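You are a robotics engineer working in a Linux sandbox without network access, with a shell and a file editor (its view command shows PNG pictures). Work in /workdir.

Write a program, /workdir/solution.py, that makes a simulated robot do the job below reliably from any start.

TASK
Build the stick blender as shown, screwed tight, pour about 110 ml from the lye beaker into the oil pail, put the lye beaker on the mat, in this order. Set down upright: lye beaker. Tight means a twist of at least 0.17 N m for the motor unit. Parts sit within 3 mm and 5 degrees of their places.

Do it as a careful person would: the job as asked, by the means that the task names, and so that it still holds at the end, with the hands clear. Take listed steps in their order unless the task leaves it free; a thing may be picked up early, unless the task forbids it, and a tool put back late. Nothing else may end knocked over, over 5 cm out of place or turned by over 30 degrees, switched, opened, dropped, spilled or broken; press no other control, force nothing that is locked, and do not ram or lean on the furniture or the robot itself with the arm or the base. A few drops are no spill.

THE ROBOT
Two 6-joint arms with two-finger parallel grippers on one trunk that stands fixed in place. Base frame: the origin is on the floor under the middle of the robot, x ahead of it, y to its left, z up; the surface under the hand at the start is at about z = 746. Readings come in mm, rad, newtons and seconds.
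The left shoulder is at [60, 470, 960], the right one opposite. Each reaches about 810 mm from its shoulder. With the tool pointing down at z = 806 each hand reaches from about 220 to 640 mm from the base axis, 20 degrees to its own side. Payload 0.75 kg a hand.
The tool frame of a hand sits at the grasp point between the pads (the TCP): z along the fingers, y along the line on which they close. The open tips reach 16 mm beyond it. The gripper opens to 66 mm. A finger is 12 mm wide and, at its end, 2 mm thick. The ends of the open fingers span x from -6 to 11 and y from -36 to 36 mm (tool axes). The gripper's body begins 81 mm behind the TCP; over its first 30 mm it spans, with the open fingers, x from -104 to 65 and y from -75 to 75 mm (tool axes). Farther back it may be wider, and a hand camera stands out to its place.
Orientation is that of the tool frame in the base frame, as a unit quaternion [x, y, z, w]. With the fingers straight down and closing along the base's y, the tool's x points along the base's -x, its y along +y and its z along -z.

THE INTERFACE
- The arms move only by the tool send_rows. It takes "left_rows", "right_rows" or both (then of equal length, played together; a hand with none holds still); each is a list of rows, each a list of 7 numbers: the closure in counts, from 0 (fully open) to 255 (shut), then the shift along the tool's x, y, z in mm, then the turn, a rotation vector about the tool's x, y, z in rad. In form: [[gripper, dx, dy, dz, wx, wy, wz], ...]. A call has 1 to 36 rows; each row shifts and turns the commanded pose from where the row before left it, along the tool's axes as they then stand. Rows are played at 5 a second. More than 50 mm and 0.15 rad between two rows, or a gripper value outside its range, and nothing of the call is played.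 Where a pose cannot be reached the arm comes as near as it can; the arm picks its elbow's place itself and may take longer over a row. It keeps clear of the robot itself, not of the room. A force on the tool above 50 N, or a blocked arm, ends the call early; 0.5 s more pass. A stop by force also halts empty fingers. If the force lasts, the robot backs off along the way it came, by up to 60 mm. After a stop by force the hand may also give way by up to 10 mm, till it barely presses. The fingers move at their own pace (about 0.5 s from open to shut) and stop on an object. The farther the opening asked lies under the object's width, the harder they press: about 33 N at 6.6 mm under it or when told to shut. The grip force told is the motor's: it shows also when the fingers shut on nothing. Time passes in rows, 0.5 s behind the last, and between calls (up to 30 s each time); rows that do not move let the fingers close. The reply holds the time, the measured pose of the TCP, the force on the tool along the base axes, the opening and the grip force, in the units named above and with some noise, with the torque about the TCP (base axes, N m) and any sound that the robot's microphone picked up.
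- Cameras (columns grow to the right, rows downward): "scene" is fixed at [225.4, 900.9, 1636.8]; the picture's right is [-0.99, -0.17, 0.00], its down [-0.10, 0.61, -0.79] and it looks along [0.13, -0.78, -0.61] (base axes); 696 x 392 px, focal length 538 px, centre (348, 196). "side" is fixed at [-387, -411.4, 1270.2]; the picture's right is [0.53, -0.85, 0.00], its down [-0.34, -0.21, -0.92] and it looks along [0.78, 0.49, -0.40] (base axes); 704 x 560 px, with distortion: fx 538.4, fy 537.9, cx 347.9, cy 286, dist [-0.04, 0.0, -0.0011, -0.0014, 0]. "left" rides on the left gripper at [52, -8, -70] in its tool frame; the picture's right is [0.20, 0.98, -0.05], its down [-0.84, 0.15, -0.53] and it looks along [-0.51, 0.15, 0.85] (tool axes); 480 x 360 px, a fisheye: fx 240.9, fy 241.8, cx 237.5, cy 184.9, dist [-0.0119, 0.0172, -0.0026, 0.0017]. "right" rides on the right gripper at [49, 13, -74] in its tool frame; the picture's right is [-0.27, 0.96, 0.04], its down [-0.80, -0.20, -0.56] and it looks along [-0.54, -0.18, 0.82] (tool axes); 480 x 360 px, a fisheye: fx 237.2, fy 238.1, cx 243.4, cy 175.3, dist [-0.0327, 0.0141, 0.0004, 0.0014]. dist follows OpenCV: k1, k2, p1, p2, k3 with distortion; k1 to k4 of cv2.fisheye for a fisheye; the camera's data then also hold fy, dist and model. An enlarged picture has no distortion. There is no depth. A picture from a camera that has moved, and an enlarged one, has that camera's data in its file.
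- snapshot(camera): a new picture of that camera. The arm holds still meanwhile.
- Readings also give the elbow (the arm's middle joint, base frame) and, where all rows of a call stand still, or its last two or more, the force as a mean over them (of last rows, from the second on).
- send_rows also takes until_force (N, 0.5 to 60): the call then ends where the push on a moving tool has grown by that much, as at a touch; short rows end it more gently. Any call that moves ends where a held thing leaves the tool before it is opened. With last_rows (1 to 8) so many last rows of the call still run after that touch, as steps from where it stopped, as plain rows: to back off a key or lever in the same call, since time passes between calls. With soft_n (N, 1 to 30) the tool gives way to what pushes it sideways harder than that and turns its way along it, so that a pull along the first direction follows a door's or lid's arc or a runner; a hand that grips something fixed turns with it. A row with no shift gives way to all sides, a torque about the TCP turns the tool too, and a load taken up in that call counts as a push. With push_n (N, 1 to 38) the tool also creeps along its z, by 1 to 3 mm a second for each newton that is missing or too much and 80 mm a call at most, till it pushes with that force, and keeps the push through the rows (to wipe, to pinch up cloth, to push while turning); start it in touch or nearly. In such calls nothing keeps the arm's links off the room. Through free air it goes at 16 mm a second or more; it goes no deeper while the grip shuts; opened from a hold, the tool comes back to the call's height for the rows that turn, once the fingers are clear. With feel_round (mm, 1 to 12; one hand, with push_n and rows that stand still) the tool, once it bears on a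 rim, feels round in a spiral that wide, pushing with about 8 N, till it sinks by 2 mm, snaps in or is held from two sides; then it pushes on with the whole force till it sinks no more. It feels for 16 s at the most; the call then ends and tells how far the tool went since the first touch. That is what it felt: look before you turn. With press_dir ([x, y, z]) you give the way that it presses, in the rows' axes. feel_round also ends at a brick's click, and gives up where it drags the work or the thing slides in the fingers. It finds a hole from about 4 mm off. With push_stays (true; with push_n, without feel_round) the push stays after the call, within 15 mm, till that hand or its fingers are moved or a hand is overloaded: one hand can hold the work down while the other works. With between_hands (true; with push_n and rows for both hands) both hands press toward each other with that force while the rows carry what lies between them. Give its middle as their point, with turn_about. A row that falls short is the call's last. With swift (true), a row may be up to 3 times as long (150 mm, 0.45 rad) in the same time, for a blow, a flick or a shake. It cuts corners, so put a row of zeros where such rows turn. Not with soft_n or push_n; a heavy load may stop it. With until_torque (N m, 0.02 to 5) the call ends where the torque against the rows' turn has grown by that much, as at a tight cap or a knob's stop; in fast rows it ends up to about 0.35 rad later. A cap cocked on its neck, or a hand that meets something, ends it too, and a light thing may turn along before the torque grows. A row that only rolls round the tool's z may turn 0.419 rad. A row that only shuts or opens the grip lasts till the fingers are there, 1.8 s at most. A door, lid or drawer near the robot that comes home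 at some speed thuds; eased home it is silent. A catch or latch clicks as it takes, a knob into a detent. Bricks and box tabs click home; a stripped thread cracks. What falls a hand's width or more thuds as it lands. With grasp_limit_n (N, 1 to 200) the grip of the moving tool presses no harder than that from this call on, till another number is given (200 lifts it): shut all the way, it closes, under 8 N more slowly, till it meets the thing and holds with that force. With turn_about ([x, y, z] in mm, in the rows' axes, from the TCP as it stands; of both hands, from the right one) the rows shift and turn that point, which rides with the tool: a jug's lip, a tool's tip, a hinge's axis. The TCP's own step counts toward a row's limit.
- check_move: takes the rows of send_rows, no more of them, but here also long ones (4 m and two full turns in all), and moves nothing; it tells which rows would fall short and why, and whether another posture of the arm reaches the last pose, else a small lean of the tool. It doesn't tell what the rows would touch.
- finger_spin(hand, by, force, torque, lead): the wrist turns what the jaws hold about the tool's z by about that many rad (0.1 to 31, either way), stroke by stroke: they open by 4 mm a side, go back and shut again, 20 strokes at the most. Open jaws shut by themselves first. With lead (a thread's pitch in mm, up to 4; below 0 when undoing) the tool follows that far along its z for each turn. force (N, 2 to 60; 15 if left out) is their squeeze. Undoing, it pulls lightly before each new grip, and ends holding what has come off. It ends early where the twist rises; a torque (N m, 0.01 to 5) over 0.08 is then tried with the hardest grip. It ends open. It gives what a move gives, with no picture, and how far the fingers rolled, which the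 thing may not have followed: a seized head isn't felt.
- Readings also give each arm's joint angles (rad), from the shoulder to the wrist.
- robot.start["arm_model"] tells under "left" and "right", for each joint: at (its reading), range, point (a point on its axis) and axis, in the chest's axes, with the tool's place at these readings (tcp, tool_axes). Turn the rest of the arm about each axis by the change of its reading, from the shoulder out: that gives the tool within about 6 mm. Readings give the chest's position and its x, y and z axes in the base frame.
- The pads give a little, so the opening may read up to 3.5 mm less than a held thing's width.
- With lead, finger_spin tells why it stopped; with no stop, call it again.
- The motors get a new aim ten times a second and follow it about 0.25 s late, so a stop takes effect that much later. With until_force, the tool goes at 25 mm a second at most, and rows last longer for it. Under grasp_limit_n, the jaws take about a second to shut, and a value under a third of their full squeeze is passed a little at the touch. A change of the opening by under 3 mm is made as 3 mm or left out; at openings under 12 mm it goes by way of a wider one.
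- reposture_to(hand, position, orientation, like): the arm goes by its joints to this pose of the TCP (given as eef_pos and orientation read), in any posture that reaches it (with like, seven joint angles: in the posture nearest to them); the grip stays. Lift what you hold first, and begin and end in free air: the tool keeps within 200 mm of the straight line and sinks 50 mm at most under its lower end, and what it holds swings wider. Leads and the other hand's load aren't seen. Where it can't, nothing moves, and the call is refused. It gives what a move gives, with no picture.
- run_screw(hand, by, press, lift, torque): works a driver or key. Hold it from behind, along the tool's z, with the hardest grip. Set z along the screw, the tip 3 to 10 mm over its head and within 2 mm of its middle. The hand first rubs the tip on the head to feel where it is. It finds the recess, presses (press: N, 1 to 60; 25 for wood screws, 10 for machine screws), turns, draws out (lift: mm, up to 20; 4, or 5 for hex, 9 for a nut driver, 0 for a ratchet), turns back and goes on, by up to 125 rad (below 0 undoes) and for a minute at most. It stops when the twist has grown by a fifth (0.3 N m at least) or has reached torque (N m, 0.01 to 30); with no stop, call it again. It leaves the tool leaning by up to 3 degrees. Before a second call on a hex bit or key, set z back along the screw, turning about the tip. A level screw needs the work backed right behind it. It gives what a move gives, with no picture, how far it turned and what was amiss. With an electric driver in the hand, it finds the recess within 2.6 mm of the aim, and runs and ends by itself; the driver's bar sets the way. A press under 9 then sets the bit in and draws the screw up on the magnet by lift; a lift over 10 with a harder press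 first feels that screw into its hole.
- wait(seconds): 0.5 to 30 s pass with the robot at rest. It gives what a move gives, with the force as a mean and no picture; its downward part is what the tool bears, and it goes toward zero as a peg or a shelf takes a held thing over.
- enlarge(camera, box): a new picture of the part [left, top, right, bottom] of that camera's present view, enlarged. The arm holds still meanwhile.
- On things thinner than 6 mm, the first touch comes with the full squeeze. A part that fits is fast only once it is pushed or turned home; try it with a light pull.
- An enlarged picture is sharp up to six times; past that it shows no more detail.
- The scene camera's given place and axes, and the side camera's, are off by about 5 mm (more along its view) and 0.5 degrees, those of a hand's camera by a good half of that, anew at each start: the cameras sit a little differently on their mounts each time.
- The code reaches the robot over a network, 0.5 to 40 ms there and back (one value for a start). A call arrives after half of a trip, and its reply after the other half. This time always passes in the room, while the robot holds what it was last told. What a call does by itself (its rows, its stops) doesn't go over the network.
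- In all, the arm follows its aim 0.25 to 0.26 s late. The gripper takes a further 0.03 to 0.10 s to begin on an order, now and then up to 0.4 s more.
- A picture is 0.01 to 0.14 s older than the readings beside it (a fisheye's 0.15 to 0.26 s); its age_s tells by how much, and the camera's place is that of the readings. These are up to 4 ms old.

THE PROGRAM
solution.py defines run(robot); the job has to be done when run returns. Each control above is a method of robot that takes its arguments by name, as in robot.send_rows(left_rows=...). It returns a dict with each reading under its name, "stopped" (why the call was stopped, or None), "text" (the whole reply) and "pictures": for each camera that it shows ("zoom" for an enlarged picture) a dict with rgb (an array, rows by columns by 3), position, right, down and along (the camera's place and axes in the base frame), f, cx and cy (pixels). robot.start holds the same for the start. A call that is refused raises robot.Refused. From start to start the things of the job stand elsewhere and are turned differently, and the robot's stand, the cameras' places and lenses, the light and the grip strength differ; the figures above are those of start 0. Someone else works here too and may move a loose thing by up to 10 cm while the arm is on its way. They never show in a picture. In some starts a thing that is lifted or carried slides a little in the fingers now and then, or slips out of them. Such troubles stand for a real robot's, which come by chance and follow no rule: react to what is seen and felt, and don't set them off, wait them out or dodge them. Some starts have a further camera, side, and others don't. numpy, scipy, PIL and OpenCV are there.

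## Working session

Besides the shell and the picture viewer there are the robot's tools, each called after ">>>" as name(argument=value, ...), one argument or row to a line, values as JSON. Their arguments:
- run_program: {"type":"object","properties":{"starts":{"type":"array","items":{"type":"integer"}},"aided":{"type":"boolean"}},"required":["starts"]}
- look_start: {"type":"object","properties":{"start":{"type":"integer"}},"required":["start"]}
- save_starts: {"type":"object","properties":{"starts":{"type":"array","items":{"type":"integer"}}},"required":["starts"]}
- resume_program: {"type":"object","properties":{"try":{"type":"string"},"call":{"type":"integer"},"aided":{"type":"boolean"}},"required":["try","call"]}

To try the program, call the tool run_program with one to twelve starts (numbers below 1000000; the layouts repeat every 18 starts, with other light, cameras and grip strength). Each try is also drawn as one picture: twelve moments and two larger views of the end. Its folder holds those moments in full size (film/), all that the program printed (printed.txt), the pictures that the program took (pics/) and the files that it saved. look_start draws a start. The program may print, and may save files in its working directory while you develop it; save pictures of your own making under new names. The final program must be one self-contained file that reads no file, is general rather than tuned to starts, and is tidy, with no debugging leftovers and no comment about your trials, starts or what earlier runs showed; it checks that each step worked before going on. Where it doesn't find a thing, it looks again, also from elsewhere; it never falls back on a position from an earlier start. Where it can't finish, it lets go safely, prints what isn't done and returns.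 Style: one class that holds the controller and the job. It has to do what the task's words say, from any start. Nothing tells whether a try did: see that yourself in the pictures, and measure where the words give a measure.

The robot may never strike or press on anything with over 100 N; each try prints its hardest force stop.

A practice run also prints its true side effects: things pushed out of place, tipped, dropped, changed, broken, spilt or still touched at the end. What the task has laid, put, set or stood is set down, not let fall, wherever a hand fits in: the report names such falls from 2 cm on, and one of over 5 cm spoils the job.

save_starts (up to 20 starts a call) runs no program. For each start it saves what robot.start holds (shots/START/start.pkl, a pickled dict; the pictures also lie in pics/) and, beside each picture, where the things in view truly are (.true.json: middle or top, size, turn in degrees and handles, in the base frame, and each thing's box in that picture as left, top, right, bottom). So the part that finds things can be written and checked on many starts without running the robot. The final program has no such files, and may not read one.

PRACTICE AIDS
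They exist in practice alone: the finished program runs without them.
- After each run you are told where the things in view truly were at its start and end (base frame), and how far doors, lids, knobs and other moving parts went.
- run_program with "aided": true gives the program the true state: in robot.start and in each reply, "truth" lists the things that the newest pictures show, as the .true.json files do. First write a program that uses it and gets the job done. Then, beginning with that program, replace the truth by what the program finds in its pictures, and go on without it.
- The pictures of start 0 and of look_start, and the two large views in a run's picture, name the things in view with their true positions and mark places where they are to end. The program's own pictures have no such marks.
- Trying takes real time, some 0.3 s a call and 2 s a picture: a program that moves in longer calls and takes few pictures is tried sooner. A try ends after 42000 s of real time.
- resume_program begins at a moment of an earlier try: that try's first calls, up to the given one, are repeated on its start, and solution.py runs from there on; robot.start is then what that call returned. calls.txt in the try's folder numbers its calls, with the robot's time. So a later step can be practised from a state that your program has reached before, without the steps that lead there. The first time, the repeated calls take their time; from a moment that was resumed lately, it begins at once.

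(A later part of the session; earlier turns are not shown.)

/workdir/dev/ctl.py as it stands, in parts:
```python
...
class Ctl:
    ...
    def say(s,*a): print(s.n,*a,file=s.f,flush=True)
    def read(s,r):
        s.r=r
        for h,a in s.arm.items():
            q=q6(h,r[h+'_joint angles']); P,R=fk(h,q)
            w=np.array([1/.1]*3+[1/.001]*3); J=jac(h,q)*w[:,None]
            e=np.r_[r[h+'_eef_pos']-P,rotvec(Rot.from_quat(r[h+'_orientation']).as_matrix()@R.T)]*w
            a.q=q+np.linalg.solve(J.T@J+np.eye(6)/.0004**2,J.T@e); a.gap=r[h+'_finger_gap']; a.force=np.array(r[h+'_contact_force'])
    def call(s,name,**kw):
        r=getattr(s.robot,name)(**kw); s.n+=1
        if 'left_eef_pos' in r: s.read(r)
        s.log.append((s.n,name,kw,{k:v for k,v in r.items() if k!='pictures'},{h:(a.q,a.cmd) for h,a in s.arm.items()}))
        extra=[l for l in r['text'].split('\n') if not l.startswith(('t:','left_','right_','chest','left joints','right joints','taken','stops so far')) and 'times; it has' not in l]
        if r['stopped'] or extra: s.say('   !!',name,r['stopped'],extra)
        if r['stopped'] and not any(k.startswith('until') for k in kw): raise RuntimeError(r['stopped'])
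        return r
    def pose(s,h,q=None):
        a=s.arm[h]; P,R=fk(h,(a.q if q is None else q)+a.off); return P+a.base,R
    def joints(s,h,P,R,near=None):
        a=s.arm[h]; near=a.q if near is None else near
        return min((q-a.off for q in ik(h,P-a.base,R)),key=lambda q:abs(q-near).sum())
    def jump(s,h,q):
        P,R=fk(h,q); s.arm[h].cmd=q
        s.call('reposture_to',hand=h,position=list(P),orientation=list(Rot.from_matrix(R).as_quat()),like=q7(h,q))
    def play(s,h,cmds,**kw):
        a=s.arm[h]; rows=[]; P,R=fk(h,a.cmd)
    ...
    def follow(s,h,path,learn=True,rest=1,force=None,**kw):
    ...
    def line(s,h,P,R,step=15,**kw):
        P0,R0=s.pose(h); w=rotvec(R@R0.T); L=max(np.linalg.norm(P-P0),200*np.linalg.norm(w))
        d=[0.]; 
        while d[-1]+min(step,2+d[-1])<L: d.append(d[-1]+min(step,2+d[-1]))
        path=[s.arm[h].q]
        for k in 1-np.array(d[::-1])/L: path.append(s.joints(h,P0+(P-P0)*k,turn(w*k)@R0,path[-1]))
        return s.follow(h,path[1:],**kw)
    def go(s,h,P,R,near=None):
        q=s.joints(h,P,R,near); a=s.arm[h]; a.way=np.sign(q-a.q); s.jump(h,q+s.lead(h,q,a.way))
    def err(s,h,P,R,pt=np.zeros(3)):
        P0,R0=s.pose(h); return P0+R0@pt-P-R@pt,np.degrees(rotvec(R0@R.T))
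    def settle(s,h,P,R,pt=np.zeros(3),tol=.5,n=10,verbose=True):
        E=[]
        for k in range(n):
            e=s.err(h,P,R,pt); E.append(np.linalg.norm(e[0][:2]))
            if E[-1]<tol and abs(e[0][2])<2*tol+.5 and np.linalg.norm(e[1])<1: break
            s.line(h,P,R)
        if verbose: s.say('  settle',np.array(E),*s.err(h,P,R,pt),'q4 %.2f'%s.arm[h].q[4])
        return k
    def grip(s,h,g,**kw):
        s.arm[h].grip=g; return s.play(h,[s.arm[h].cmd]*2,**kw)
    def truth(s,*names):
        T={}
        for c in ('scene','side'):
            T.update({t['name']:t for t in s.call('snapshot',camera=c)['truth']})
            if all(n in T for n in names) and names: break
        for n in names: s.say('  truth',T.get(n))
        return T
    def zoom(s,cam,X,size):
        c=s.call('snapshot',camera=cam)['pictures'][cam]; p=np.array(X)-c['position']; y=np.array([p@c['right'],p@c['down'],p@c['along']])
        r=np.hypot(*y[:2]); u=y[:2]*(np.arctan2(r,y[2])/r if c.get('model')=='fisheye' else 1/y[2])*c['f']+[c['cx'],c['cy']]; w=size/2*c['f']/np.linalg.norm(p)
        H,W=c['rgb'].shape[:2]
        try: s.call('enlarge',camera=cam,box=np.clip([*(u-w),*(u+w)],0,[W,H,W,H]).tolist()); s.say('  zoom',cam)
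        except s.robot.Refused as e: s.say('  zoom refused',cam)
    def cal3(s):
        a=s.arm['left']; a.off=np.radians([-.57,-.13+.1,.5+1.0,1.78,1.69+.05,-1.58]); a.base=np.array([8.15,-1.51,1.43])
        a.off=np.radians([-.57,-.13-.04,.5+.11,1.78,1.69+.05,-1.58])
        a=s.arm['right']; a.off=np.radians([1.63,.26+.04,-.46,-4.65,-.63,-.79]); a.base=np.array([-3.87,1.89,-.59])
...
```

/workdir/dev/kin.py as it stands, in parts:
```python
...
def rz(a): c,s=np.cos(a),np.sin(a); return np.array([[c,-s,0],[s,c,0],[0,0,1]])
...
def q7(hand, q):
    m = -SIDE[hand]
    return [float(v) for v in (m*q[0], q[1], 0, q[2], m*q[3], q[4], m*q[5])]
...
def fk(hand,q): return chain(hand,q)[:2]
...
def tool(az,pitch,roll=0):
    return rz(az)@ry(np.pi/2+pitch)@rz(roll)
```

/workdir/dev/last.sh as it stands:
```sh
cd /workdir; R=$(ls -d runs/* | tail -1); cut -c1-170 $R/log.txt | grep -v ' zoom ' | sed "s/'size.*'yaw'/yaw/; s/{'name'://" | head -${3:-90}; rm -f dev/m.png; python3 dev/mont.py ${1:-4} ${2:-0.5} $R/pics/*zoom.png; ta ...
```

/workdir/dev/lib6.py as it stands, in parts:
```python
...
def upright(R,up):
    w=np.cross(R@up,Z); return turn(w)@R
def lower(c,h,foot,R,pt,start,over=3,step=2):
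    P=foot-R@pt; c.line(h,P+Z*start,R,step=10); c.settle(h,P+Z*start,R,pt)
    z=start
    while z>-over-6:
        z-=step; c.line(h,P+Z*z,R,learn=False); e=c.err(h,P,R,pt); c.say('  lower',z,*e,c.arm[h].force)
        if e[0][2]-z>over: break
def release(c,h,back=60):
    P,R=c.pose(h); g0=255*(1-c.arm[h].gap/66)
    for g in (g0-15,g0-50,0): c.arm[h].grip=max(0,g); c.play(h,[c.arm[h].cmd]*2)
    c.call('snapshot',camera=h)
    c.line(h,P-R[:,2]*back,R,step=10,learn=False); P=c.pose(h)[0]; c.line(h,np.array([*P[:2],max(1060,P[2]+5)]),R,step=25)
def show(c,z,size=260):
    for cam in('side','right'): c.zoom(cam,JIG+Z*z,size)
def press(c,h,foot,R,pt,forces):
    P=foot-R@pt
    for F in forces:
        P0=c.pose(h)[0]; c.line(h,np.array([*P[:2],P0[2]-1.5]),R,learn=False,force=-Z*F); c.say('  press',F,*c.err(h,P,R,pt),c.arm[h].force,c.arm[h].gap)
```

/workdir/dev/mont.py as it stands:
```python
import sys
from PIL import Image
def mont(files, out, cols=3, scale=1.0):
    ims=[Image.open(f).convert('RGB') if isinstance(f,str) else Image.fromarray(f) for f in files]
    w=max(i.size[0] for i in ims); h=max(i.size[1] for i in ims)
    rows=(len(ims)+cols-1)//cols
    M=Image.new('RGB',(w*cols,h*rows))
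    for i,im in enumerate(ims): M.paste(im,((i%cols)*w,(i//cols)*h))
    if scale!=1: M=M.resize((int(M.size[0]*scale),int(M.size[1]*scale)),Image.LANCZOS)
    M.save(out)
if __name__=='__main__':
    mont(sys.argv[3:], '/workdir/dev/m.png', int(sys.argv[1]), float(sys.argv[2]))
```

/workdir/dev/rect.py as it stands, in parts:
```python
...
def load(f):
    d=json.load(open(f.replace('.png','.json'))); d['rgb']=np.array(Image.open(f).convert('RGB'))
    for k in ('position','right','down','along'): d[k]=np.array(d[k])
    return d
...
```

```bash
bash /workdir/dev/last.sh 2 1
```

```text
2   truth  'motor unit', 'centre': [454.0, 273.0, 776.0], yaw: -17.0, 'tilt': 90, 'foot_top_z': [749.0, 803.0]}
8 gripped 24 [-1.2   0.33 22.03] 51.4 51.0
14 gripped 21 [ 1.35 -0.01 21.19] 52.1 51.7
20 gripped 18 [-1.19 -0.16 17.02] 52.9 52.5
26 gripped 15 [ 0.91 -0.55 14.75] 52.9 52.5
32 gripped 12 [-1.33  0.42 10.21] 52.7 52.5
39 gripped 9 [ 0.57 -0.24  8.73] 52.9 52.5
45 gripped 6 [-0.58  0.48  5.29] 52.9 52.5
51 gripped 3 [-0.18  0.15  3.01] 52.9 52.5
57 gripped 0 [-0.13 -0.37 -0.54] 51.4 51.0
63 gripped -3 [-0.15 -0.36 -2.75] 50.4 50.0
69 gripped -6 [ 0.55 -0.69 -6.39] 49.8 49.1
77 gripped -9 [ 0.67 -0.39 -9.3 ] 49.1 48.7
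81   settle [0.99 0.71] [0.02 0.71 0.31] [-0.05  0.04  0.01] q4 0.79
84 20 [-2.28  0.47 15.96] 52.5 [ -0.4   1.  -10.6]
85   truth  'motor unit', 'centre': [451.0, 274.0, 791.0], yaw: 69.0, 'tilt': 89, 'foot_top_z': [759.0, 823.0]}
86 40 [-2.28  1.25 36.17] 52.5 [ -1.1  -0.3 -11. ]
87   truth  'motor unit', 'centre': [451.0, 274.0, 811.0], yaw: 68.0, 'tilt': 89, 'foot_top_z': [779.0, 844.0]}
88 60 [-1.93  1.62 55.38] 52.5 [ -1.1  -0.1 -10.9]
89   truth  'motor unit', 'centre': [452.0, 274.0, 830.0], yaw: 68.0, 'tilt': 89, 'foot_top_z': [798.0, 863.0]}
90 80 [-1.65  1.39 75.73] 52.5 [  0.3   0.1 -10.1]
91   truth  'motor unit', 'centre': [452.0, 274.0, 851.0], yaw: 69.0, 'tilt': 89, 'foot_top_z': [819.0, 883.0]}
92 100 [-2.47  1.58 95.41] 52.5 [  0.4  -0.7 -11.3]
93   truth  'motor unit', 'centre': [451.0, 275.0, 871.0], yaw: 67.0, 'tilt': 89, 'foot_top_z': [838.0, 903.0]}
94 120 [ -1.78  -0.04 115.45] 52.5 [  0.8  -1.2 -10. ]
95   truth  'motor unit', 'centre': [452.0, 273.0, 891.0], yaw: 68.0, 'tilt': 89, 'foot_top_z': [858.0, 923.0]}
96 140 [ -0.68   1.32 135.95] 52.5 [  1.1  -1.2 -10.1]
97   truth  'motor unit', 'centre': [453.0, 274.0, 911.0], yaw: 70.0, 'tilt': 89, 'foot_top_z': [879.0, 943.0]}
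98 160 [ -1.05   1.34 155.76] 52.5 [  1.1  -1.3 -10.9]
99   truth  'motor unit', 'centre': [452.0, 274.0, 931.0], yaw: 67.0, 'tilt': 89, 'foot_top_z': [898.0, 964.0]}
100 180 [ -1.09   0.18 176.1 ] 52.5 [ 3.8 -1.5 -8.1]
101   truth  'motor unit', 'centre': [452.0, 273.0, 951.0], yaw: 68.0, 'tilt': 89, 'foot_top_z': [919.0, 984.0]}
102 200 [ -0.98   0.56 194.21] 52.5 [ 1.4 -0.6 -9.7]
103   truth  'motor unit', 'centre': [452.0, 274.0, 969.0], yaw: 70.0, 'tilt': 89, 'foot_top_z': [937.0, 1002.0]}
104 220 [ -1.26   0.13 214.32] 52.5 [ 1.6 -0.9 -9.4]
105   truth  'motor unit', 'centre': [452.0, 273.0, 990.0], yaw: 68.0, 'tilt': 89, 'foot_top_z': [957.0, 1022.0]}
106 240 [  0.43   1.23 235.19] 52.5 [ -0.2  -1.2 -10.1]
107   truth  'motor unit', 'centre': [454.0, 274.0, 1010.0], yaw: 69.0, 'tilt': 89, 'foot_top_z': [978.0, 1043.0]}
298 312.5 s enlarge
```

```bash
cd /workdir
cat > dev/e8.py <<'E'
def job(c):
    c.cal3(); h='left'; a=c.arm[h]
    c.go('right',np.array([410,-80,1000.]),tool(1.35,0.8))
    t=c.truth('motor unit')['motor unit']; C=np.array(t['centre']); yaw=np.radians(163); ax=np.array([np.cos(yaw),np.sin(yaw),0]); p=.15; zl=62
    R=tool(yaw+np.pi,np.pi/2-p); P=C+ax*(zl-62.5)-R[:,2]*9.5
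    c.go(h,P+Z*220,R,np.array([0,0,1.5,0,1,0])); c.line(h,P+Z*60,R,step=25); c.settle(h,P+Z*60,R,tol=1); c.truth('motor unit'); c.line(h,P,R,step=10); c.settle(h,P,R,tol=.8); c.grip(h,40); c.grip(h,255)
    c.say('gripped',a.gap,*c.err(h,P,R)); P0,R0=c.pose(h); pt=R0.T@(C-ax*62.5-P0); up=R0.T@ax; pt[1]=0; up[1]=0
    c.line(h,P+Z*220,R); c.call('snapshot',camera=h); c.truth('motor unit')
    foot=JIG+Z*144; R=upright(tool(0.2,p),up)
    q=c.joints(h,np.array([520,330,1050]),tool(0,p),np.array([0,0,1.5,0,-1,0])); c.say(a.q,q)
    try: c.go(h,np.array([520,330,1050]),tool(0,p),q)
    except c.robot.Refused as e: c.say(e); c.play(h,[q])
    c.say(a.q); c.truth('motor unit')
    c.go(h,foot-R@pt+Z*100,R); c.line(h,foot-R@pt+Z*45,R); show(c,200,200); c.call('snapshot',camera=h); c.truth('motor unit')
    lower(c,h,foot,R,pt,20); show(c,170,100);  c.truth('motor unit','blender shaft')
    c.say('MARK turn')
    P=foot-R@pt
    for k in range(10):
        R=rz(-.17)@R; press(c,h,foot,R,pt,[3]); c.say(c.r[h+'_ft_torque'],a.q); c.truth('motor unit','blender shaft')
    show(c,170,100)
E
cat dev/kin.py dev/ctl.py dev/lib6.py dev/e8.py > solution.py
```

```text
(no output)
```

>>> resume_program(
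  try="012_start3",
  call=187,
  aided=true,
)

```text
start 3: the program crashed; ended at 239 s after 52 calls; force stops 0; side effects: sb motor is still touched; picture: runs/017_start3/film.png
truly, at the start (base frame, mm): beater rod middle [270.0, 382.0, 822.0], turned 62.0 degrees; blender shaft middle [263.0, 10.0, 819.0], turned -174.0 degrees; drive coupling middle [425.0, 392.0, 759.0], turned 95.0 degrees; motor unit middle [454.0, 273.0, 776.0], turned -17.0 degrees; battery pack middle [300.0, 90.0, 773.0], turned -52.0 degrees; lye beaker middle [345.0, -174.0, 797.0], turned 52.0 degrees; oil pail middle [483.0, -119.0, 797.0], turned 90.0 degrees; mat top [520.0, -259.0, 752.0], turned -80.0 degrees
truly, at the end (base frame, mm): beater rod middle [551.0, 121.0, 784.0], turned -51.0 degrees; blender shaft middle [537.0, 115.0, 789.0], turned -30.0 degrees; drive coupling middle [618.0, 146.0, 764.0], turned 120.0 degrees; motor unit middle [436.0, 132.0, 836.0], turned 136.0 degrees; battery pack middle [300.0, 90.0, 773.0], turned -52.0 degrees; lye beaker middle [345.0, -174.0, 797.0], turned 52.0 degrees; oil pail middle [483.0, -119.0, 797.0], turned 90.0 degrees; mat top [520.0, -259.0, 752.0], turned -80.0 degrees; leaflet middle [740.0, 91.0, 878.0], turned -73.0 degrees
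Traceback (most recent call last):
  File "solution.py", line 144, in run
    try: job(c)
         ~~~^^^
  File "solution.py", line 207, in job
    R=rz(-.17)@R; press(c,h,foot,R,pt,[3]); c.say(c.r[h+'_ft_torque'],a.q); c.truth('motor unit','blender shaft')
                  ~~~~~^^^^^^^^^^^^^^^^^^^
  File "solution.py", line 188, in press
    P0=c.pose(h)[0]; c.line(h,np.array([*P[:2],P0[2]-1.5]),R,learn=False,force=-Z*F); c.say('  press',F,*c.err(h,P,R,pt),c.arm[h].force,c.arm[h].gap)
                     ~~~~~~^^^^^^^^^^^^^^^^^^^^^^^^^^^^^^^^^^^^^^^^^^^^^^^^^^^^^^^^^
  File "solution.py", line 109, in line
    return s.follow(h,path[1:],**kw)
           ~~~~~~~~^^^^^^^^^^^^^^^^^
  File "solution.py", line 99, in follow
    a.way=way; r=s.play(h,cmds+cmds[-1:]*rest,**kw)
                 ~~~~~~^^^^^^^^^^^^^^^^^^^^^^^^^^^^
  File "solution.py", line 88, in play
    for i in range(0,len(rows),36): r=s.call('send_rows',**{h+'_rows':rows[i:i+36]},**kw)
                                      ~~~~~~^^^^^^^^^^^^^^^^^^^^^^^^^^^^^^^^^^^^^^^^^^^^^
  File "solution.py", line 66, in call
    r=getattr(s.robot,name)(**kw); s.n+=1
Refused: row 1 steps farther than a row can; nothing moved
```

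```bash
bash /workdir/dev/last.sh 3 .7
```

```text
2   truth  'motor unit', 'centre': [454.0, 273.0, 776.0], yaw: -17.0, 'tilt': 90, 'foot_top_z': [749.0, 803.0]}
4   settle [0.68] [-0.62  0.28  0.51] [-0.32 -0.12  0.24] q4 0.75
5   truth  'motor unit', 'centre': [454.0, 273.0, 776.0], yaw: -17.0, 'tilt': 90, 'foot_top_z': [749.0, 803.0]}
6   settle [0.39] [0.27 0.29 0.18] [ 0.04 -0.01 -0.31] q4 0.59
8 gripped 53.1 [-0.03  0.37 -0.22] [ 0.05 -0.07 -0.39]
11   truth  'motor unit', 'centre': [452.0, 273.0, 991.0], yaw: -20.0, 'tilt': 89, 'foot_top_z': [964.0, 1019.0]}
11 [-0.47  0.17  1.56 -0.    1.24 -0.16] [-0.49 -0.02  2.24 -0.89 -0.71  0.68]
11 it found no way there; nothing moved
12 [-0.48  0.14  1.6  -0.01  1.24 -0.15]
13   truth  'motor unit', 'centre': [439.0, 276.0, 989.0], yaw: -23.0, 'tilt': 88, 'foot_top_z': [959.0, 1018.0]}
21   truth  'motor unit', 'centre': [404.0, 73.0, 889.0], yaw: -171.0, 'tilt': 165, 'foot_top_z': [822.0, 957.0]}
32   settle [4.6  6.09 5.88 5.67 5.54 5.54 5.47 5.46 5.34 5.2 ] [-3.53 -3.73  1.99] [-0.35 -0.09 -0.47] q4 1.14
33   lower 18 [-0.27 -4.17 25.35] [-0.29 -0.96 -0.83] [-16.3  -4.3  17.3]
38   truth  'motor unit', 'centre': [406.0, 71.0, 866.0], yaw: -173.0, 'tilt': 172, 'foot_top_z': [800.0, 933.0]}
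38   truth  'blender shaft', 'centre': [452.0, 83.0, 839.0], yaw: -148.0, 'tilt': 8, 'foot_top_z': [763.0, 914.0]}
38 MARK turn
39   press 3 [ 8.95  7.18 32.52] [-2.06 -0.15  1.47] [ -3.9 -14.4  -0.2] 53.1
39 [-0.12, -0.18, 0.13] [-1.17  0.58  1.79  1.45  0.99 -2.28]
40   truth  'motor unit', 'centre': [414.0, 85.0, 874.0], yaw: 179.0, 'tilt': 166, 'foot_top_z': [805.0, 942.0]}
40   truth  'blender shaft', 'centre': [458.0, 90.0, 840.0], yaw: -148.0, 'tilt': 15, 'foot_top_z': [763.0, 917.0]}
41   press 3 [14.07 15.94 33.33] [-0.18 -0.09  2.44] [  1.  -10.1  -3.6] 53.1
41 [0.04, -0.26, 0.25] [-1.12  0.5   1.95  1.65  0.86 -2.35]
42   truth  'motor unit', 'centre': [420.0, 102.0, 874.0], yaw: 171.0, 'tilt': 165, 'foot_top_z': [806.0, 942.0]}
42   truth  'blender shaft', 'centre': [462.0, 91.0, 841.0], yaw: -147.0, 'tilt': 18, 'foot_top_z': [763.0, 918.0]}
43   press 3 [16.17 20.06 24.56] [0.67 0.91 2.94] [  3.3 -10.7  -9.4] 53.1
43 [0.04, -0.22, 0.29] [-1.05  0.45  2.08  1.92  0.73 -2.47]
44   truth  'motor unit', 'centre': [422.0, 112.0, 866.0], yaw: 162.0, 'tilt': 164, 'foot_top_z': [798.0, 934.0]}
44   truth  'blender shaft', 'centre': [464.0, 89.0, 841.0], yaw: -146.0, 'tilt': 20, 'foot_top_z': [763.0, 919.0]}
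45    !! send_rows None ['heard: thud']
45   press 3 [14.13 20.32 13.09] [0.81 1.29 2.66] [  3.8  -6.1 -13.1] 53.1
45 [-0.07, -0.3, 0.06] [-0.96  0.43  2.18  2.29  0.65 -2.69]
46   truth  'motor unit', 'centre': [422.0, 119.0, 855.0], yaw: 152.0, 'tilt': 164, 'foot_top_z': [787.0, 923.0]}
46   truth  'blender shaft', 'centre': [537.0, 115.0, 789.0], yaw: -30.0, 'tilt': 106, 'foot_top_z': [733.0, 844.0]}
47   press 3 [16.1  21.55  0.04] [0.94 1.45 3.18] [-0.1  0.5 10.6] 53.1
47 [0.18, 0.47, -0.02] [-0.85  0.44  2.23  2.72  0.63 -2.92]
48   truth  'motor unit', 'centre': [426.0, 126.0, 843.0], yaw: 143.0, 'tilt': 163, 'foot_top_z': [774.0, 911.0]}
48   truth  'blender shaft', 'centre': [537.0, 115.0, 789.0], yaw: -30.0, 'tilt': 106, 'foot_top_z': [733.0, 844.0]}
49   press 3 [19.99 23.72 -5.36] [ 0.82 -1.77  5.21] [-8.3  7.9  5.7] 53.1
49 [0.21, 0.26, 0.27] [-0.75  0.49  2.24  3.05  0.7  -3.05]
50   truth  'motor unit', 'centre': [436.0, 132.0, 836.0], yaw: 136.0, 'tilt': 162, 'foot_top_z': [767.0, 904.0]}
50   truth  'blender shaft', 'centre': [537.0, 115.0, 789.0], yaw: -30.0, 'tilt': 106, 'foot_top_z': [733.0, 844.0]}
237 239.4 s snapshot
```

```bash
cd /workdir
python3 - <<'E'
s=open('dev/ctl.py').read()
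s=s.replace("P,R=fk(h,q); s.arm[h].cmd=q\n","P,R=fk(h,q)\n").replace("like=q7(h,q))\n","like=q7(h,q)); s.arm[h].cmd=q\n")
open('dev/ctl.py','w').write(s)
s=open('dev/e8.py').read()
s=s.replace("tool(yaw+np.pi,np.pi/2-p)","tool(yaw,np.pi/2+p)").replace("zl=62","zl=70")
s=s.replace("    lower(c,h","    t=c.truth('motor unit')['motor unit']; P0,R0=c.pose(h); new=R0.T@(np.array(t['centre'])-Z*62.5-P0); c.say(pt,new); assert t['tilt']<3\n    if np.linalg.norm(new-pt)>2.5: pt=new\n    lower(c,h").replace("Z*45,R)","Z*60,R)")
open('dev/e8.py','w').write(s)
E
cat dev/kin.py dev/ctl.py dev/lib6.py dev/e8.py > solution.py
```

```text
(no output)
```

>>> resume_program(
  try="012_start3",
  call=187,
  aided=true,
)

```text
start 3: the program ran to its end; ended at 257 s after 69 calls; force stops 0; side effects: sb motor is still touched; picture: runs/018_start3/film.png
truly, at the start (base frame, mm): beater rod middle [270.0, 382.0, 822.0], turned 62.0 degrees; blender shaft middle [263.0, 10.0, 819.0], turned -174.0 degrees; drive coupling middle [425.0, 392.0, 759.0], turned 95.0 degrees; motor unit middle [454.0, 273.0, 776.0], turned -17.0 degrees; battery pack middle [300.0, 90.0, 773.0], turned -52.0 degrees; lye beaker middle [345.0, -174.0, 797.0], turned 52.0 degrees; oil pail middle [483.0, -119.0, 797.0], turned 90.0 degrees; mat top [520.0, -259.0, 752.0], turned -80.0 degrees
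truly, at the end (base frame, mm): blender shaft middle [442.0, 83.0, 835.0], turned -158.0 degrees; drive coupling middle [442.0, 83.0, 920.0], turned 40.0 degrees; motor unit middle [442.0, 83.0, 959.0], turned 96.0 degrees; battery pack middle [300.0, 90.0, 773.0], turned -52.0 degrees; lye beaker middle [345.0, -174.0, 797.0], turned 52.0 degrees; oil pail middle [483.0, -119.0, 797.0], turned 90.0 degrees; mat top [520.0, -259.0, 752.0], turned -80.0 degrees; leaflet middle [740.0, 91.0, 878.0], turned -73.0 degrees
```

```bash
bash /workdir/dev/last.sh 3 .7
```

```text
2   truth  'motor unit', 'centre': [454.0, 273.0, 776.0], yaw: -17.0, 'tilt': 90, 'foot_top_z': [749.0, 803.0]}
5   settle [2.19 0.69] [ 0.13  0.68 -0.61] [ 0.07 -0.05  0.23] q4 0.74
6   truth  'motor unit', 'centre': [454.0, 273.0, 776.0], yaw: -17.0, 'tilt': 90, 'foot_top_z': [749.0, 803.0]}
7   settle [0.58] [0.41 0.41 0.48] [-0.14  0.02  0.08] q4 0.58
9 gripped 53.1 [ 0.48  0.27 -0.27] [ 0.32 -0.25 -0.  ]
12   truth  'motor unit', 'centre': [453.0, 274.0, 990.0], yaw: 40.0, 'tilt': 89, 'foot_top_z': [962.0, 1018.0]}
12 [-0.47  0.14  1.6  -0.    1.22  2.97] [-0.49 -0.02  2.24 -0.89 -0.71  0.68]
12 it found no way there; nothing moved
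13 [-0.49  0.02  2.24 -0.89 -0.69  0.68]
14   truth  'motor unit', 'centre': [531.0, 327.0, 1019.0], yaw: -179.0, 'tilt': 3, 'foot_top_z': [955.0, 1083.0]}
22   truth  'motor unit', 'centre': [442.0, 82.0, 1014.0], yaw: -167.0, 'tilt': 0, 'foot_top_z': [951.0, 1077.0]}
23   truth  'motor unit', 'centre': [442.0, 82.0, 1014.0], yaw: -167.0, 'tilt': 0, 'foot_top_z': [951.0, 1077.0]}
23 [68.83  0.   19.81] [67.94 -1.04 20.47]
29   settle [1.03 1.69 1.46 0.59 0.84 0.41] [-0.29  0.29 -0.52] [ 0.06 -0.03  0.02] q4 -1.37
30   lower 18 [-0.59  0.54 16.53] [0.22 0.09 0.02] [-2.6  6.4  1.5]
31   lower 16 [-0.57 -0.55 16.49] [-0.26  0.13 -0.1 ] [-2.6  2.3  1. ]
32   lower 14 [-0.34 -1.13 16.13] [-0.57  0.01 -0.07] [-1.4  1.9  1.8]
33   lower 12 [-0.04 -1.14 12.28] [-0.48 -0.04 -0.1 ] [ 0.  -2.5  2.2]
34   lower 10 [ 0.18 -0.4  10.94] [-0.29  0.01 -0.08] [ 0.1 -0.9  2.6]
35   lower 8 [0.27 0.08 7.68] [-0.17 -0.01 -0.07] [ 2.3 -1.4  2.2]
36   lower 6 [-0.05  0.    6.08] [ 0.15 -0.09  0.09] [-4.6 13.7  0.7]
37   lower 4 [-0.17 -0.02  4.09] [ 0.15 -0.09 -0.16] [-0.7 -2.6  1.9]
38   lower 2 [-0.14 -0.17  4.1 ] [ 0.06 -0.04 -0.09] [-5.3 12.5  2.7]
39   lower 0 [ 0.37 -0.21  4.07] [ 0.28 -0.27 -0.18] [-2.3  7.7  4.8]
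44   truth  'motor unit', 'centre': [442.0, 82.0, 960.0], yaw: -168.0, 'tilt': 0, 'foot_top_z': [897.0, 1023.0]}
44   truth  'blender shaft', 'centre': [442.0, 82.0, 835.0], yaw: -151.0, 'tilt': 0, 'foot_top_z': [765.0, 906.0]}
44 MARK turn
45   press 3 [0.21 0.3  4.17] [ 0.04 -0.18  0.23] [  4.9 -11.8  -4.6] 53.1
45 [0.17, -0.14, 0.33] [-1.16  0.52  1.76 -1.47 -1.23  0.89]
46   truth  'motor unit', 'centre': [442.0, 82.0, 960.0], yaw: -177.0, 'tilt': 0, 'foot_top_z': [897.0, 1023.0]}
46   truth  'blender shaft', 'centre': [442.0, 82.0, 835.0], yaw: -153.0, 'tilt': 0, 'foot_top_z': [765.0, 905.0]}
47   press 3 [0.31 0.09 4.1 ] [-0.02  0.01  0.23] [  5.3 -11.6  -4.3] 53.1
47 [0.06, -0.41, 0.33] [-1.12  0.44  1.9  -1.29 -1.09  0.79]
48   truth  'motor unit', 'centre': [443.0, 82.0, 960.0], yaw: 173.0, 'tilt': 0, 'foot_top_z': [897.0, 1022.0]}
48   truth  'blender shaft', 'centre': [442.0, 82.0, 835.0], yaw: -154.0, 'tilt': 0, 'foot_top_z': [765.0, 905.0]}
49   press 3 [ 0.49 -0.19  3.93] [-0.03 -0.25 -0.04] [ 3.2 -9.1 -5.7] 53.1
49 [0.05, -0.04, 0.27] [-1.06  0.38  2.01 -1.04 -0.97  0.64]
50   truth  'motor unit', 'centre': [442.0, 82.0, 960.0], yaw: 163.0, 'tilt': 0, 'foot_top_z': [897.0, 1022.0]}
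50   truth  'blender shaft', 'centre': [442.0, 82.0, 835.0], yaw: -155.0, 'tilt': 0, 'foot_top_z': [765.0, 905.0]}
51   press 3 [ 0.43 -0.29  3.73] [-0.08 -0.22  0.04] [ 5.2 -8.4 -3.9] 53.1
51 [0.09, 0.07, 0.13] [-0.98  0.33  2.1  -0.74 -0.87  0.47]
52   truth  'motor unit', 'centre': [442.0, 82.0, 960.0], yaw: 154.0, 'tilt': 0, 'foot_top_z': [897.0, 1022.0]}
52   truth  'blender shaft', 'centre': [442.0, 82.0, 835.0], yaw: -155.0, 'tilt': 0, 'foot_top_z': [765.0, 905.0]}
53   press 3 [ 0.04 -0.4   3.67] [-0.02  0.02 -0.04] [ 6.5 -9.9 -7. ] 53.1
53 [-0.37, -0.38, 0.14] [-0.88  0.3   2.15 -0.38 -0.79  0.25]
54   truth  'motor unit', 'centre': [442.0, 82.0, 960.0], yaw: 144.0, 'tilt': 0, 'foot_top_z': [897.0, 1022.0]}
54   truth  'blender shaft', 'centre': [442.0, 82.0, 835.0], yaw: -156.0, 'tilt': 0, 'foot_top_z': [765.0, 905.0]}
55   press 3 [-0.02 -0.38  3.59] [0.04 0.01 0.08] [ 7.1 -7.7 -4.8] 53.1
55 [0.24, 0.25, 0.09] [-0.78  0.29  2.16  0.01 -0.77  0.  ]
56   truth  'motor unit', 'centre': [442.0, 82.0, 960.0], yaw: 134.0, 'tilt': 0, 'foot_top_z': [897.0, 1022.0]}
56   truth  'blender shaft', 'centre': [442.0, 82.0, 835.0], yaw: -156.0, 'tilt': 0, 'foot_top_z': [765.0, 905.0]}
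57   press 3 [-0.53  0.    3.05] [-0.18  0.15 -0.22] [-5.5  4.1  7.2] 53.1
57 [0.07, 0.09, 0.18] [-0.67  0.31  2.14  0.41 -0.81 -0.25]
58   truth  'motor unit', 'centre': [442.0, 83.0, 959.0], yaw: 124.0, 'tilt': 0, 'foot_top_z': [897.0, 1022.0]}
58   truth  'blender shaft', 'centre': [442.0, 83.0, 835.0], yaw: -157.0, 'tilt': 0, 'foot_top_z': [765.0, 905.0]}
59   press 3 [-0.42  0.06  2.86] [-0.2   0.11 -0.12] [-6.8  2.9  5.8] 53.1
59 [0.07, 0.07, 0.22] [-0.58  0.34  2.08  0.75 -0.89 -0.46]
60   truth  'motor unit', 'centre': [442.0, 83.0, 959.0], yaw: 115.0, 'tilt': 0, 'foot_top_z': [897.0, 1022.0]}
60   truth  'blender shaft', 'centre': [442.0, 83.0, 835.0], yaw: -157.0, 'tilt': 0, 'foot_top_z': [765.0, 905.0]}
61   press 3 [-0.35 -0.04  2.86] [-0.3   0.11 -0.05] [-10.7   3.8   7.3] 53.1
61 [0.4, 0.18, 0.3] [-0.51  0.39  1.99  1.03 -0.99 -0.62]
62   truth  'motor unit', 'centre': [442.0, 83.0, 959.0], yaw: 105.0, 'tilt': 0, 'foot_top_z': [897.0, 1022.0]}
62   truth  'blender shaft', 'centre': [442.0, 83.0, 835.0], yaw: -158.0, 'tilt': 0, 'foot_top_z': [765.0, 905.0]}
63   press 3 [-0.72  0.03  2.82] [-0.04  0.06  0.29] [-9.   2.3  5.7] 53.1
63 [-0.06, -0.02, 0.36] [-0.46  0.45  1.88  1.26 -1.11 -0.75]
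64   truth  'motor unit', 'centre': [442.0, 83.0, 959.0], yaw: 96.0, 'tilt': 0, 'foot_top_z': [896.0, 1022.0]}
64   truth  'blender shaft', 'centre': [442.0, 83.0, 835.0], yaw: -158.0, 'tilt': 0, 'foot_top_z': [765.0, 905.0]}
255 256.9 s enlarge
```

```bash
cd /workdir
cat > dev/e10.py <<'E'
def arc(c,h,G,p,az0,az1,force=None,dz=0,step=.08):
    n=int(abs(az1-az0)/step)+1; path=[c.arm[h].q]
    for k in range(1,n+1):
        R=tool(az0+(az1-az0)*k/n,p); path.append(c.joints(h,G+Z*dz*k/n-R[:,2]*9.5,R,path[-1]))
    c.follow(h,path[1:],force=force,learn=force is None)
def job(c):
    c.cal3(); h='left'; a=c.arm[h]; a.grip=255; p=.15
    a.cmd=pickle.load(open('/workdir/runs/018_start3/log.pkl','rb'))[-1][4][h][1]
    for F in (3,3,3,3,10,20,30,3):
        c.grip(h,0); P,R=c.pose(h); az=np.arctan2(R[1,2],R[0,2]); G=JIG+Z*215
        arc(c,h,G,p,az,.2); R=tool(.2,p); c.settle(h,G-R[:,2]*9.5,R,verbose=False); c.grip(h,40); c.grip(h,255); T=[]
        for k in range(6):
            P,R=c.pose(h); G[2]=(P+R[:,2]*9.5)[2]-.5
            arc(c,h,G,p,.2-.3*k,-.1-.3*k,-Z*F,-.3); n=c.n
            t={t['name']:t for t in c.call('snapshot',camera='scene')['truth']}; m,s=t.get('motor unit'),t.get('blender shaft')
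            P,R=c.pose(h); c.say(F,P+R[:,2]*9.5-JIG,a.force,c.r[h+'_ft_torque'],*((m['centre'],m['tilt'],s['yaw'],(m['yaw']-s['yaw'])%360) if m and s else ()))
    show(c,170,100)
E
cat dev/kin.py dev/ctl.py dev/lib6.py dev/e10.py > solution.py
```

```text
(no output)
```

>>> resume_program(
  try="018_start3",
  call=255,
  aided=true,
)

```text
start 3: the program ran to its end; ended at 450 s after 158 calls; force stops 0; side effects: sb motor is still touched; picture: runs/019_start3/film.png
truly, at the start (base frame, mm): beater rod middle [270.0, 382.0, 822.0], turned 62.0 degrees; blender shaft middle [263.0, 10.0, 819.0], turned -174.0 degrees; drive coupling middle [425.0, 392.0, 759.0], turned 95.0 degrees; motor unit middle [454.0, 273.0, 776.0], turned -17.0 degrees; battery pack middle [300.0, 90.0, 773.0], turned -52.0 degrees; lye beaker middle [345.0, -174.0, 797.0], turned 52.0 degrees; oil pail middle [483.0, -119.0, 797.0], turned 90.0 degrees; mat top [520.0, -259.0, 752.0], turned -80.0 degrees
truly, at the end (base frame, mm): blender shaft middle [442.0, 83.0, 835.0], turned 23.0 degrees; drive coupling middle [442.0, 83.0, 920.0], turned 42.0 degrees; motor unit middle [441.0, 82.0, 956.0], turned -4.0 degrees; battery pack middle [300.0, 90.0, 773.0], turned -52.0 degrees; lye beaker middle [345.0, -174.0, 797.0], turned 52.0 degrees; oil pail middle [483.0, -119.0, 797.0], turned 90.0 degrees; mat top [520.0, -259.0, 752.0], turned -80.0 degrees; leaflet middle [740.0, 91.0, 878.0], turned -73.0 degrees
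```

```bash
bash /workdir/dev/last.sh 3 .7
```

```text
9 3 [  0.43   0.71 214.68] [  4.1 -10.8  -3.5] [-0.07, -0.2, 0.34] [442.0, 83.0, 959.0] 0 -164.0 242.0
11 3 [  0.39   0.49 214.53] [ 5.8 -9.5 -5.1] [-0.17, -0.22, 0.24] [442.0, 83.0, 959.0] 0 -164.0 225.0
13 3 [ -0.09   0.9  214.2 ] [ 6.1 -8.8 -4.8] [-0.41, -0.21, 0.19] [442.0, 83.0, 959.0] 0 -167.0 211.0
15 3 [  0.18  -0.04 214.06] [-8.   4.5  6.4] [0.05, 0.24, 0.17] [443.0, 82.0, 958.0] 0 -169.0 196.0
17 3 [  0.16   0.32 213.75] [-8.4  3.2  7.3] [0.19, 0.19, 0.24] [443.0, 83.0, 958.0] 0 -169.0 179.0
19 3 [  0.17   0.33 213.43] [-9.9  3.   5.8] [-0.02, -0.03, 0.34] [443.0, 83.0, 958.0] 0 -171.0 163.0
25 3 [  0.3    0.49 214.33] [  3.7 -10.   -3.4] [0.13, -0.23, 0.3] [444.0, 82.0, 958.0] 0 -171.0 146.0
27 3 [  0.54  -0.4  214.37] [ 4.3 -9.  -4.6] [-0.12, -0.46, 0.25] [444.0, 82.0, 958.0] 0 -171.0 129.0
29 3 [  0.3    0.25 214.08] [ 4.4 -7.  -5.5] [-0.11, -0.19, 0.14] [444.0, 82.0, 958.0] 0 -172.0 113.0
31 3 [  0.92  -0.64 213.8 ] [-8.6  5.2  7.5] [0.22, 0.16, 0.22] [444.0, 81.0, 958.0] 1 -171.0 95.0
33 3 [  0.91  -0.13 213.77] [-8.6  2.8  7.2] [0.0, -0.04, 0.28] [444.0, 81.0, 957.0] 1 -172.0 79.0
35 3 [  1.01  -0.16 213.27] [-10.6   4.8   7.3] [0.14, 0.02, 0.34] [444.0, 81.0, 957.0] 0 -172.0 61.0
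41 3 [  0.57   0.82 215.33] [  4.3 -11.2  -5. ] [0.01, -0.42, 0.31] [443.0, 83.0, 957.0] 0 -173.0 45.0
43 3 [  0.9    0.65 215.17] [  5.2 -11.   -3.9] [-0.15, -0.5, 0.25] [443.0, 83.0, 957.0] 0 -175.0 29.0
45 3 [  0.47   0.44 215.  ] [ 4.7 -7.8 -3.8] [-0.2, -0.26, 0.15] [443.0, 83.0, 956.0] 0 -176.0 13.0
47 3 [  0.95  -0.33 214.46] [-7.8  5.6  8.8] [0.45, 0.36, 0.19] [443.0, 82.0, 956.0] 0 -176.0 356.0
49 3 [  0.57   0.08 214.55] [-9.2  3.5  7.1] [-0.06, 0.08, 0.26] [443.0, 82.0, 956.0] 1 170.0 353.0
51 3 [  0.51  -0.96 214.68] [-11.1   2.7   6.5] [-0.09, -0.01, 0.32] [443.0, 81.0, 956.0] 1 154.0 352.0
57 3 [  1.01   0.45 215.83] [  3.  -10.8  -4.5] [-0.02, -0.33, 0.34] [443.0, 83.0, 956.0] 0 137.0 351.0
59 3 [  0.84   0.68 215.86] [ 5.8 -9.7 -4.6] [-0.28, -0.4, 0.29] [443.0, 83.0, 956.0] 0 120.0 351.0
61 3 [  0.85  -0.32 216.12] [ 5.5 -8.8 -6.3] [-0.42, -0.36, 0.14] [443.0, 82.0, 956.0] 1 103.0 351.0
63 3 [  0.24  -1.18 216.08] [-8.5  3.6  6.6] [0.03, 0.15, 0.13] [443.0, 81.0, 956.0] 1 86.0 351.0
65 3 [  0.46  -0.94 215.93] [-10.5   3.9   7.2] [0.02, 0.2, 0.3] [443.0, 81.0, 956.0] 1 69.0 351.0
67 3 [ -0.35  -0.55 215.81] [-10.    3.    5.8] [-0.01, 0.12, 0.36] [442.0, 82.0, 956.0] 0 52.0 351.0
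75 10 [  0.44   1.2  215.66] [  2.  -10.6   2. ] [-0.03, -0.31, 0.34] [443.0, 83.0, 956.0] 0 35.0 351.0
77 10 [ -0.1    0.85 215.64] [ 3.5 -8.7  1.5] [-0.26, -0.31, 0.31] [443.0, 83.0, 956.0] 0 19.0 350.0
79 10 [ -0.11   0.78 215.44] [ 4.8 -7.5  1. ] [-0.51, -0.29, 0.27] [442.0, 83.0, 956.0] 0 2.0 350.0
81 10 [  1.4   -0.39 215.64] [-7.7  4.2 12.3] [-0.04, 0.18, 0.3] [444.0, 82.0, 956.0] 1 -13.0 348.0
83 10 [  0.92  -0.45 215.57] [-9.4  4.9 12.4] [0.06, 0.19, 0.39] [443.0, 81.0, 956.0] 1 -29.0 346.0
85 10 [  0.71  -0.36 215.47] [-10.3   2.2  12.2] [-0.15, 0.06, 0.44] [443.0, 82.0, 956.0] 1 -45.0 345.0
92 20 [  0.12   1.07 214.32] [ 0.2 -8.2  9.6] [0.19, -0.32, 0.55] [443.0, 83.0, 956.0] 0 -61.0 344.0
94 20 [  0.37   0.7  214.31] [ 2.2 -5.6 10.8] [0.01, -0.27, 0.24] [443.0, 83.0, 956.0] 0 -77.0 343.0
96 20 [  0.15   0.88 214.37] [ 3.4 -6.8  9.1] [-0.38, -0.52, 0.26] [443.0, 83.0, 956.0] 0 -94.0 343.0
98 20 [  1.29   0.11 214.01] [-10.3   4.8  21.1] [-0.04, 0.09, 0.4] [444.0, 82.0, 956.0] 1 -108.0 340.0
100 20 [  1.46   0.24 213.77] [-10.5   4.7  20.8] [-0.03, 0.21, 0.47] [444.0, 82.0, 956.0] 1 -125.0 340.0
102 20 [  1.26  -0.63 214.07] [-12.2   4.6  20. ] [-0.03, 0.12, 0.55] [443.0, 82.0, 956.0] 1 -140.0 338.0
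103    !! send_rows None ["left hand out of reach, approached as far as the arm can: row 1 (row 1: the arm can't take that pose from this posture; short by 0.0 mm and 0.0
118 30 [  0.76   0.67 212.41] [-1.6 -3.9 17.6] [0.61, -0.27, 0.66] [443.0, 83.0, 956.0] 0 -151.0 334.0
120 30 [  1.87  -0.33 211.92] [ 1.5 -4.9 16.7] [0.1, -0.53, 0.54] [444.0, 82.0, 956.0] 1 -167.0 333.0
122 30 [  2.23  -0.33 211.34] [ 1.1 -5.5 17.8] [-0.12, -0.24, 0.31] [444.0, 82.0, 956.0] 1 176.0 333.0
124 30 [  3.28  -1.98 210.72] [-11.3   5.6  27.6] [0.01, 0.25, 0.43] [445.0, 80.0, 957.0] 1 160.0 333.0
126 30 [  3.8   -2.9  209.92] [-12.9   3.8  25.9] [-0.12, 0.44, 0.65] [446.0, 79.0, 957.0] 2 144.0 333.0
128 30 [  2.69  -3.54 209.2 ] [-14.5   4.1  25.6] [-0.22, 0.59, 0.65] [445.0, 78.0, 957.0] 2 127.0 333.0
129    !! send_rows None ["left hand out of reach, approached as far as the arm can: row 1 (row 1: the arm can't take that pose from this posture; short by 0.0 mm and 0.0
144 3 [  3.02   4.97 215.01] [ 3.5 -7.5 -3.4] [1.01, -0.24, 0.38] [446.0, 87.0, 957.0] 2 110.0 334.0
146 3 [  2.95   4.2  214.98] [ 4.5 -6.4 -4.7] [0.55, -0.37, 0.25] [446.0, 86.0, 957.0] 2 93.0 333.0
148 3 [  3.4    3.1  215.02] [ 6.1 -7.9 -7.2] [-0.01, -0.49, 0.17] [446.0, 85.0, 957.0] 2 75.0 334.0
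150 3 [  1.12   1.68 214.48] [-8.6  3.9  5.7] [0.15, 0.21, 0.1] [444.0, 83.0, 956.0] 1 58.0 333.0
152 3 [ -0.54   0.84 212.48] [-11.6   2.9   5.5] [0.13, 0.66, 0.24] [442.0, 83.0, 956.0] 0 40.0 334.0
154 3 [ -1.2    0.28 212.38] [-15.    3.2   6.5] [0.15, 0.81, 0.3] [441.0, 82.0, 956.0] 0 23.0 333.0
413 449.8 s enlarge
```

```bash
cd /workdir
cd dev && python3 - <<'E'
e=open('e10.py').read(); open('lib6.py','a').write(e[:e.index('def job')])
E
cat > e11.py <<'E'
def job(c):
    c.cal3(); h='left'; a=c.arm[h]; a.grip=255; p=.15
    a.cmd=pickle.load(open('/workdir/runs/019_start3/log.pkl','rb'))[66][4][h][1]
    c.grip(h,0); P,R=c.pose(h); az=np.arctan2(R[1,2],R[0,2]); G=JIG+Z*235; c.line(h,G-R[:,2]*9.5,R)
    g='right'; R=tool(.95,.3); P=JIG+Z*92-R[:,2]*9.5; c.go(g,*c.pose(g)); q=c.joints(g,P-R[:,2]*70+Z*120,R,np.array([0,0,1.5,0,-1,0])); c.say(q); c.play(g,[q]); c.line(g,P-R[:,2]*70,R); c.line(g,P,R); c.settle(g,P,R); c.grip(g,130); c.grip(g,255)
    c.say(c.arm[g].gap); c.zoom('side',JIG+Z*170,500); c.zoom('scene',JIG+Z*170,500)
    for F in (3,3):
        c.grip(h,0); P,R=c.pose(h); az=np.arctan2(R[1,2],R[0,2])
        arc(c,h,G,p,az,-.5); R=tool(-.5,p); c.settle(h,G-R[:,2]*9.5,R,verbose=False); c.grip(h,40); c.grip(h,255); T=[]
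        for k in range(11):
            P,R=c.pose(h); G[2]=(P+R[:,2]*9.5)[2]-.5
            arc(c,h,G,p,-.5-.1*k,-.6-.1*k,-Z*F,-.3); n=c.n
            t={t['name']:t for t in c.call('snapshot',camera='side')['truth']}; m,s=t.get('motor unit'),t.get('blender shaft')
            P,R=c.pose(h); c.say(P+R[:,2]*9.5-JIG,c.r[h+'_ft_torque'][2],c.r[g+'_ft_torque'][2],*((m['centre'],m['tilt'],s['yaw'],(m['yaw']-s['yaw'])%360) if m and s else ()))
    release(c,h); release(c,g); c.truth('motor unit','blender shaft'); c.go(g,np.array([410,-80,1080.]),tool(1.35,0.3))
    p=.45; c.play(h,[c.joints(h,np.array([330,250,1030]),tool(-1.5,p))]); t=c.truth('battery pack')['battery pack']; foot=np.array([*t['centre'][:2],749]); R=tool(-1.5,p); P=foot+Z*30-R[:,2]*9.5
    c.line(h,P-R[:,2]*60,R); c.truth('battery pack'); c.line(h,P,R); c.settle(h,P,R); c.grip(h,40); c.grip(h,255); c.say(a.gap,a.q); P0,R0=c.pose(h); pt=R0.T@(foot-P0); pt[1]=0
    c.line(h,P+Z*320,R); foot=JIG+Z*259; R=tool(-1.5,p); c.line(h,foot-R@pt+Z*40,R); c.truth('battery pack','motor unit')
    lower(c,h,foot,R,pt,16); show(c,280,130); press(c,h,foot,R,pt,[4,8,12,16,20,24,28,14,0]); release(c,h); show(c,280,130); c.truth('battery pack','motor unit','blender shaft')
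E
cd ..; cat dev/kin.py dev/ctl.py dev/lib6.py dev/e11.py > solution.py
```

```text
(no output)
```

>>> resume_program(
  try="019_start3",
  call=322,
  aided=true,
)

```text
start 3: the program crashed; ended at 339 s after 4 calls; force stops 0; side effects: the hand isn't clear of sb motor; picture: runs/020_start3/film.png
truly, at the start (base frame, mm): beater rod middle [270.0, 382.0, 822.0], turned 62.0 degrees; blender shaft middle [263.0, 10.0, 819.0], turned -174.0 degrees; drive coupling middle [425.0, 392.0, 759.0], turned 95.0 degrees; motor unit middle [454.0, 273.0, 776.0], turned -17.0 degrees; battery pack middle [300.0, 90.0, 773.0], turned -52.0 degrees; lye beaker middle [345.0, -174.0, 797.0], turned 52.0 degrees; oil pail middle [483.0, -119.0, 797.0], turned 90.0 degrees; mat top [520.0, -259.0, 752.0], turned -80.0 degrees
truly, at the end (base frame, mm): blender shaft middle [443.0, 83.0, 835.0], turned 52.0 degrees; motor unit middle [443.0, 83.0, 956.0], turned 43.0 degrees; battery pack middle [300.0, 90.0, 773.0], turned -52.0 degrees; lye beaker middle [345.0, -174.0, 797.0], turned 52.0 degrees; oil pail middle [483.0, -119.0, 797.0], turned 90.0 degrees; mat top [520.0, -259.0, 752.0], turned -80.0 degrees; leaflet middle [740.0, 91.0, 878.0], turned -73.0 degrees
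Traceback (most recent call last):
  File "solution.py", line 144, in run
    try: job(c)
         ~~~^^^
  File "solution.py", line 198, in job
    g='right'; R=tool(.95,.3); P=JIG+Z*92-R[:,2]*9.5; c.go(g,*c.pose(g)); q=c.joints(g,P-R[:,2]*70+Z*120,R,np.array([0,0,1.5,0,-1,0])); c.say(q); c.play(g,[q]); c.line(g,P-R[:,2]*70,R); c.line(g,P,R); c.settle(g,P,R); c.grip(g,130); c.grip(g,255)
                                                                                                                                                  ~~~~~~^^^^^^^
  File "solution.py", line 88, in play
    for i in range(0,len(rows),36): r=s.call('send_rows',**{h+'_rows':rows[i:i+36]},**kw)
                                      ~~~~~~^^^^^^^^^^^^^^^^^^^^^^^^^^^^^^^^^^^^^^^^^^^^^
  File "solution.py", line 66, in call
    r=getattr(s.robot,name)(**kw); s.n+=1
Refused: row 1 steps farther than a row can; nothing moved
```

```bash
bash /workdir/dev/last.sh 3 .75
```

```text
3 [ 0.94  0.36  1.84  0.13 -0.31 -0.03]
325 339.0 s reposture_toTraceback (most recent call last):
  File "/workdir/dev/mont.py", line 12, in <module>
    mont(sys.argv[3:], '/workdir/dev/m.png', int(sys.argv[1]), float(sys.argv[2]))
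    ~~~~^^^^^^^^^^^^^^^^^^^^^^^^^^^^^^^^^^^^^^^^^^^^^^^^^^^^^^^^^^^^^^^^^^^^^^^^^^
  File "/workdir/dev/mont.py", line 4, in mont
    ims=[Image.open(f).convert('RGB') if isinstance(f,str) else Image.fromarray(f) for f in files]
         ~~~~~~~~~~^^^
    fp = builtins.open(filename, "rb")
FileNotFoundError: [Errno 2] No such file or directory: 'runs/020_start3/pics/*zoom.png'
```

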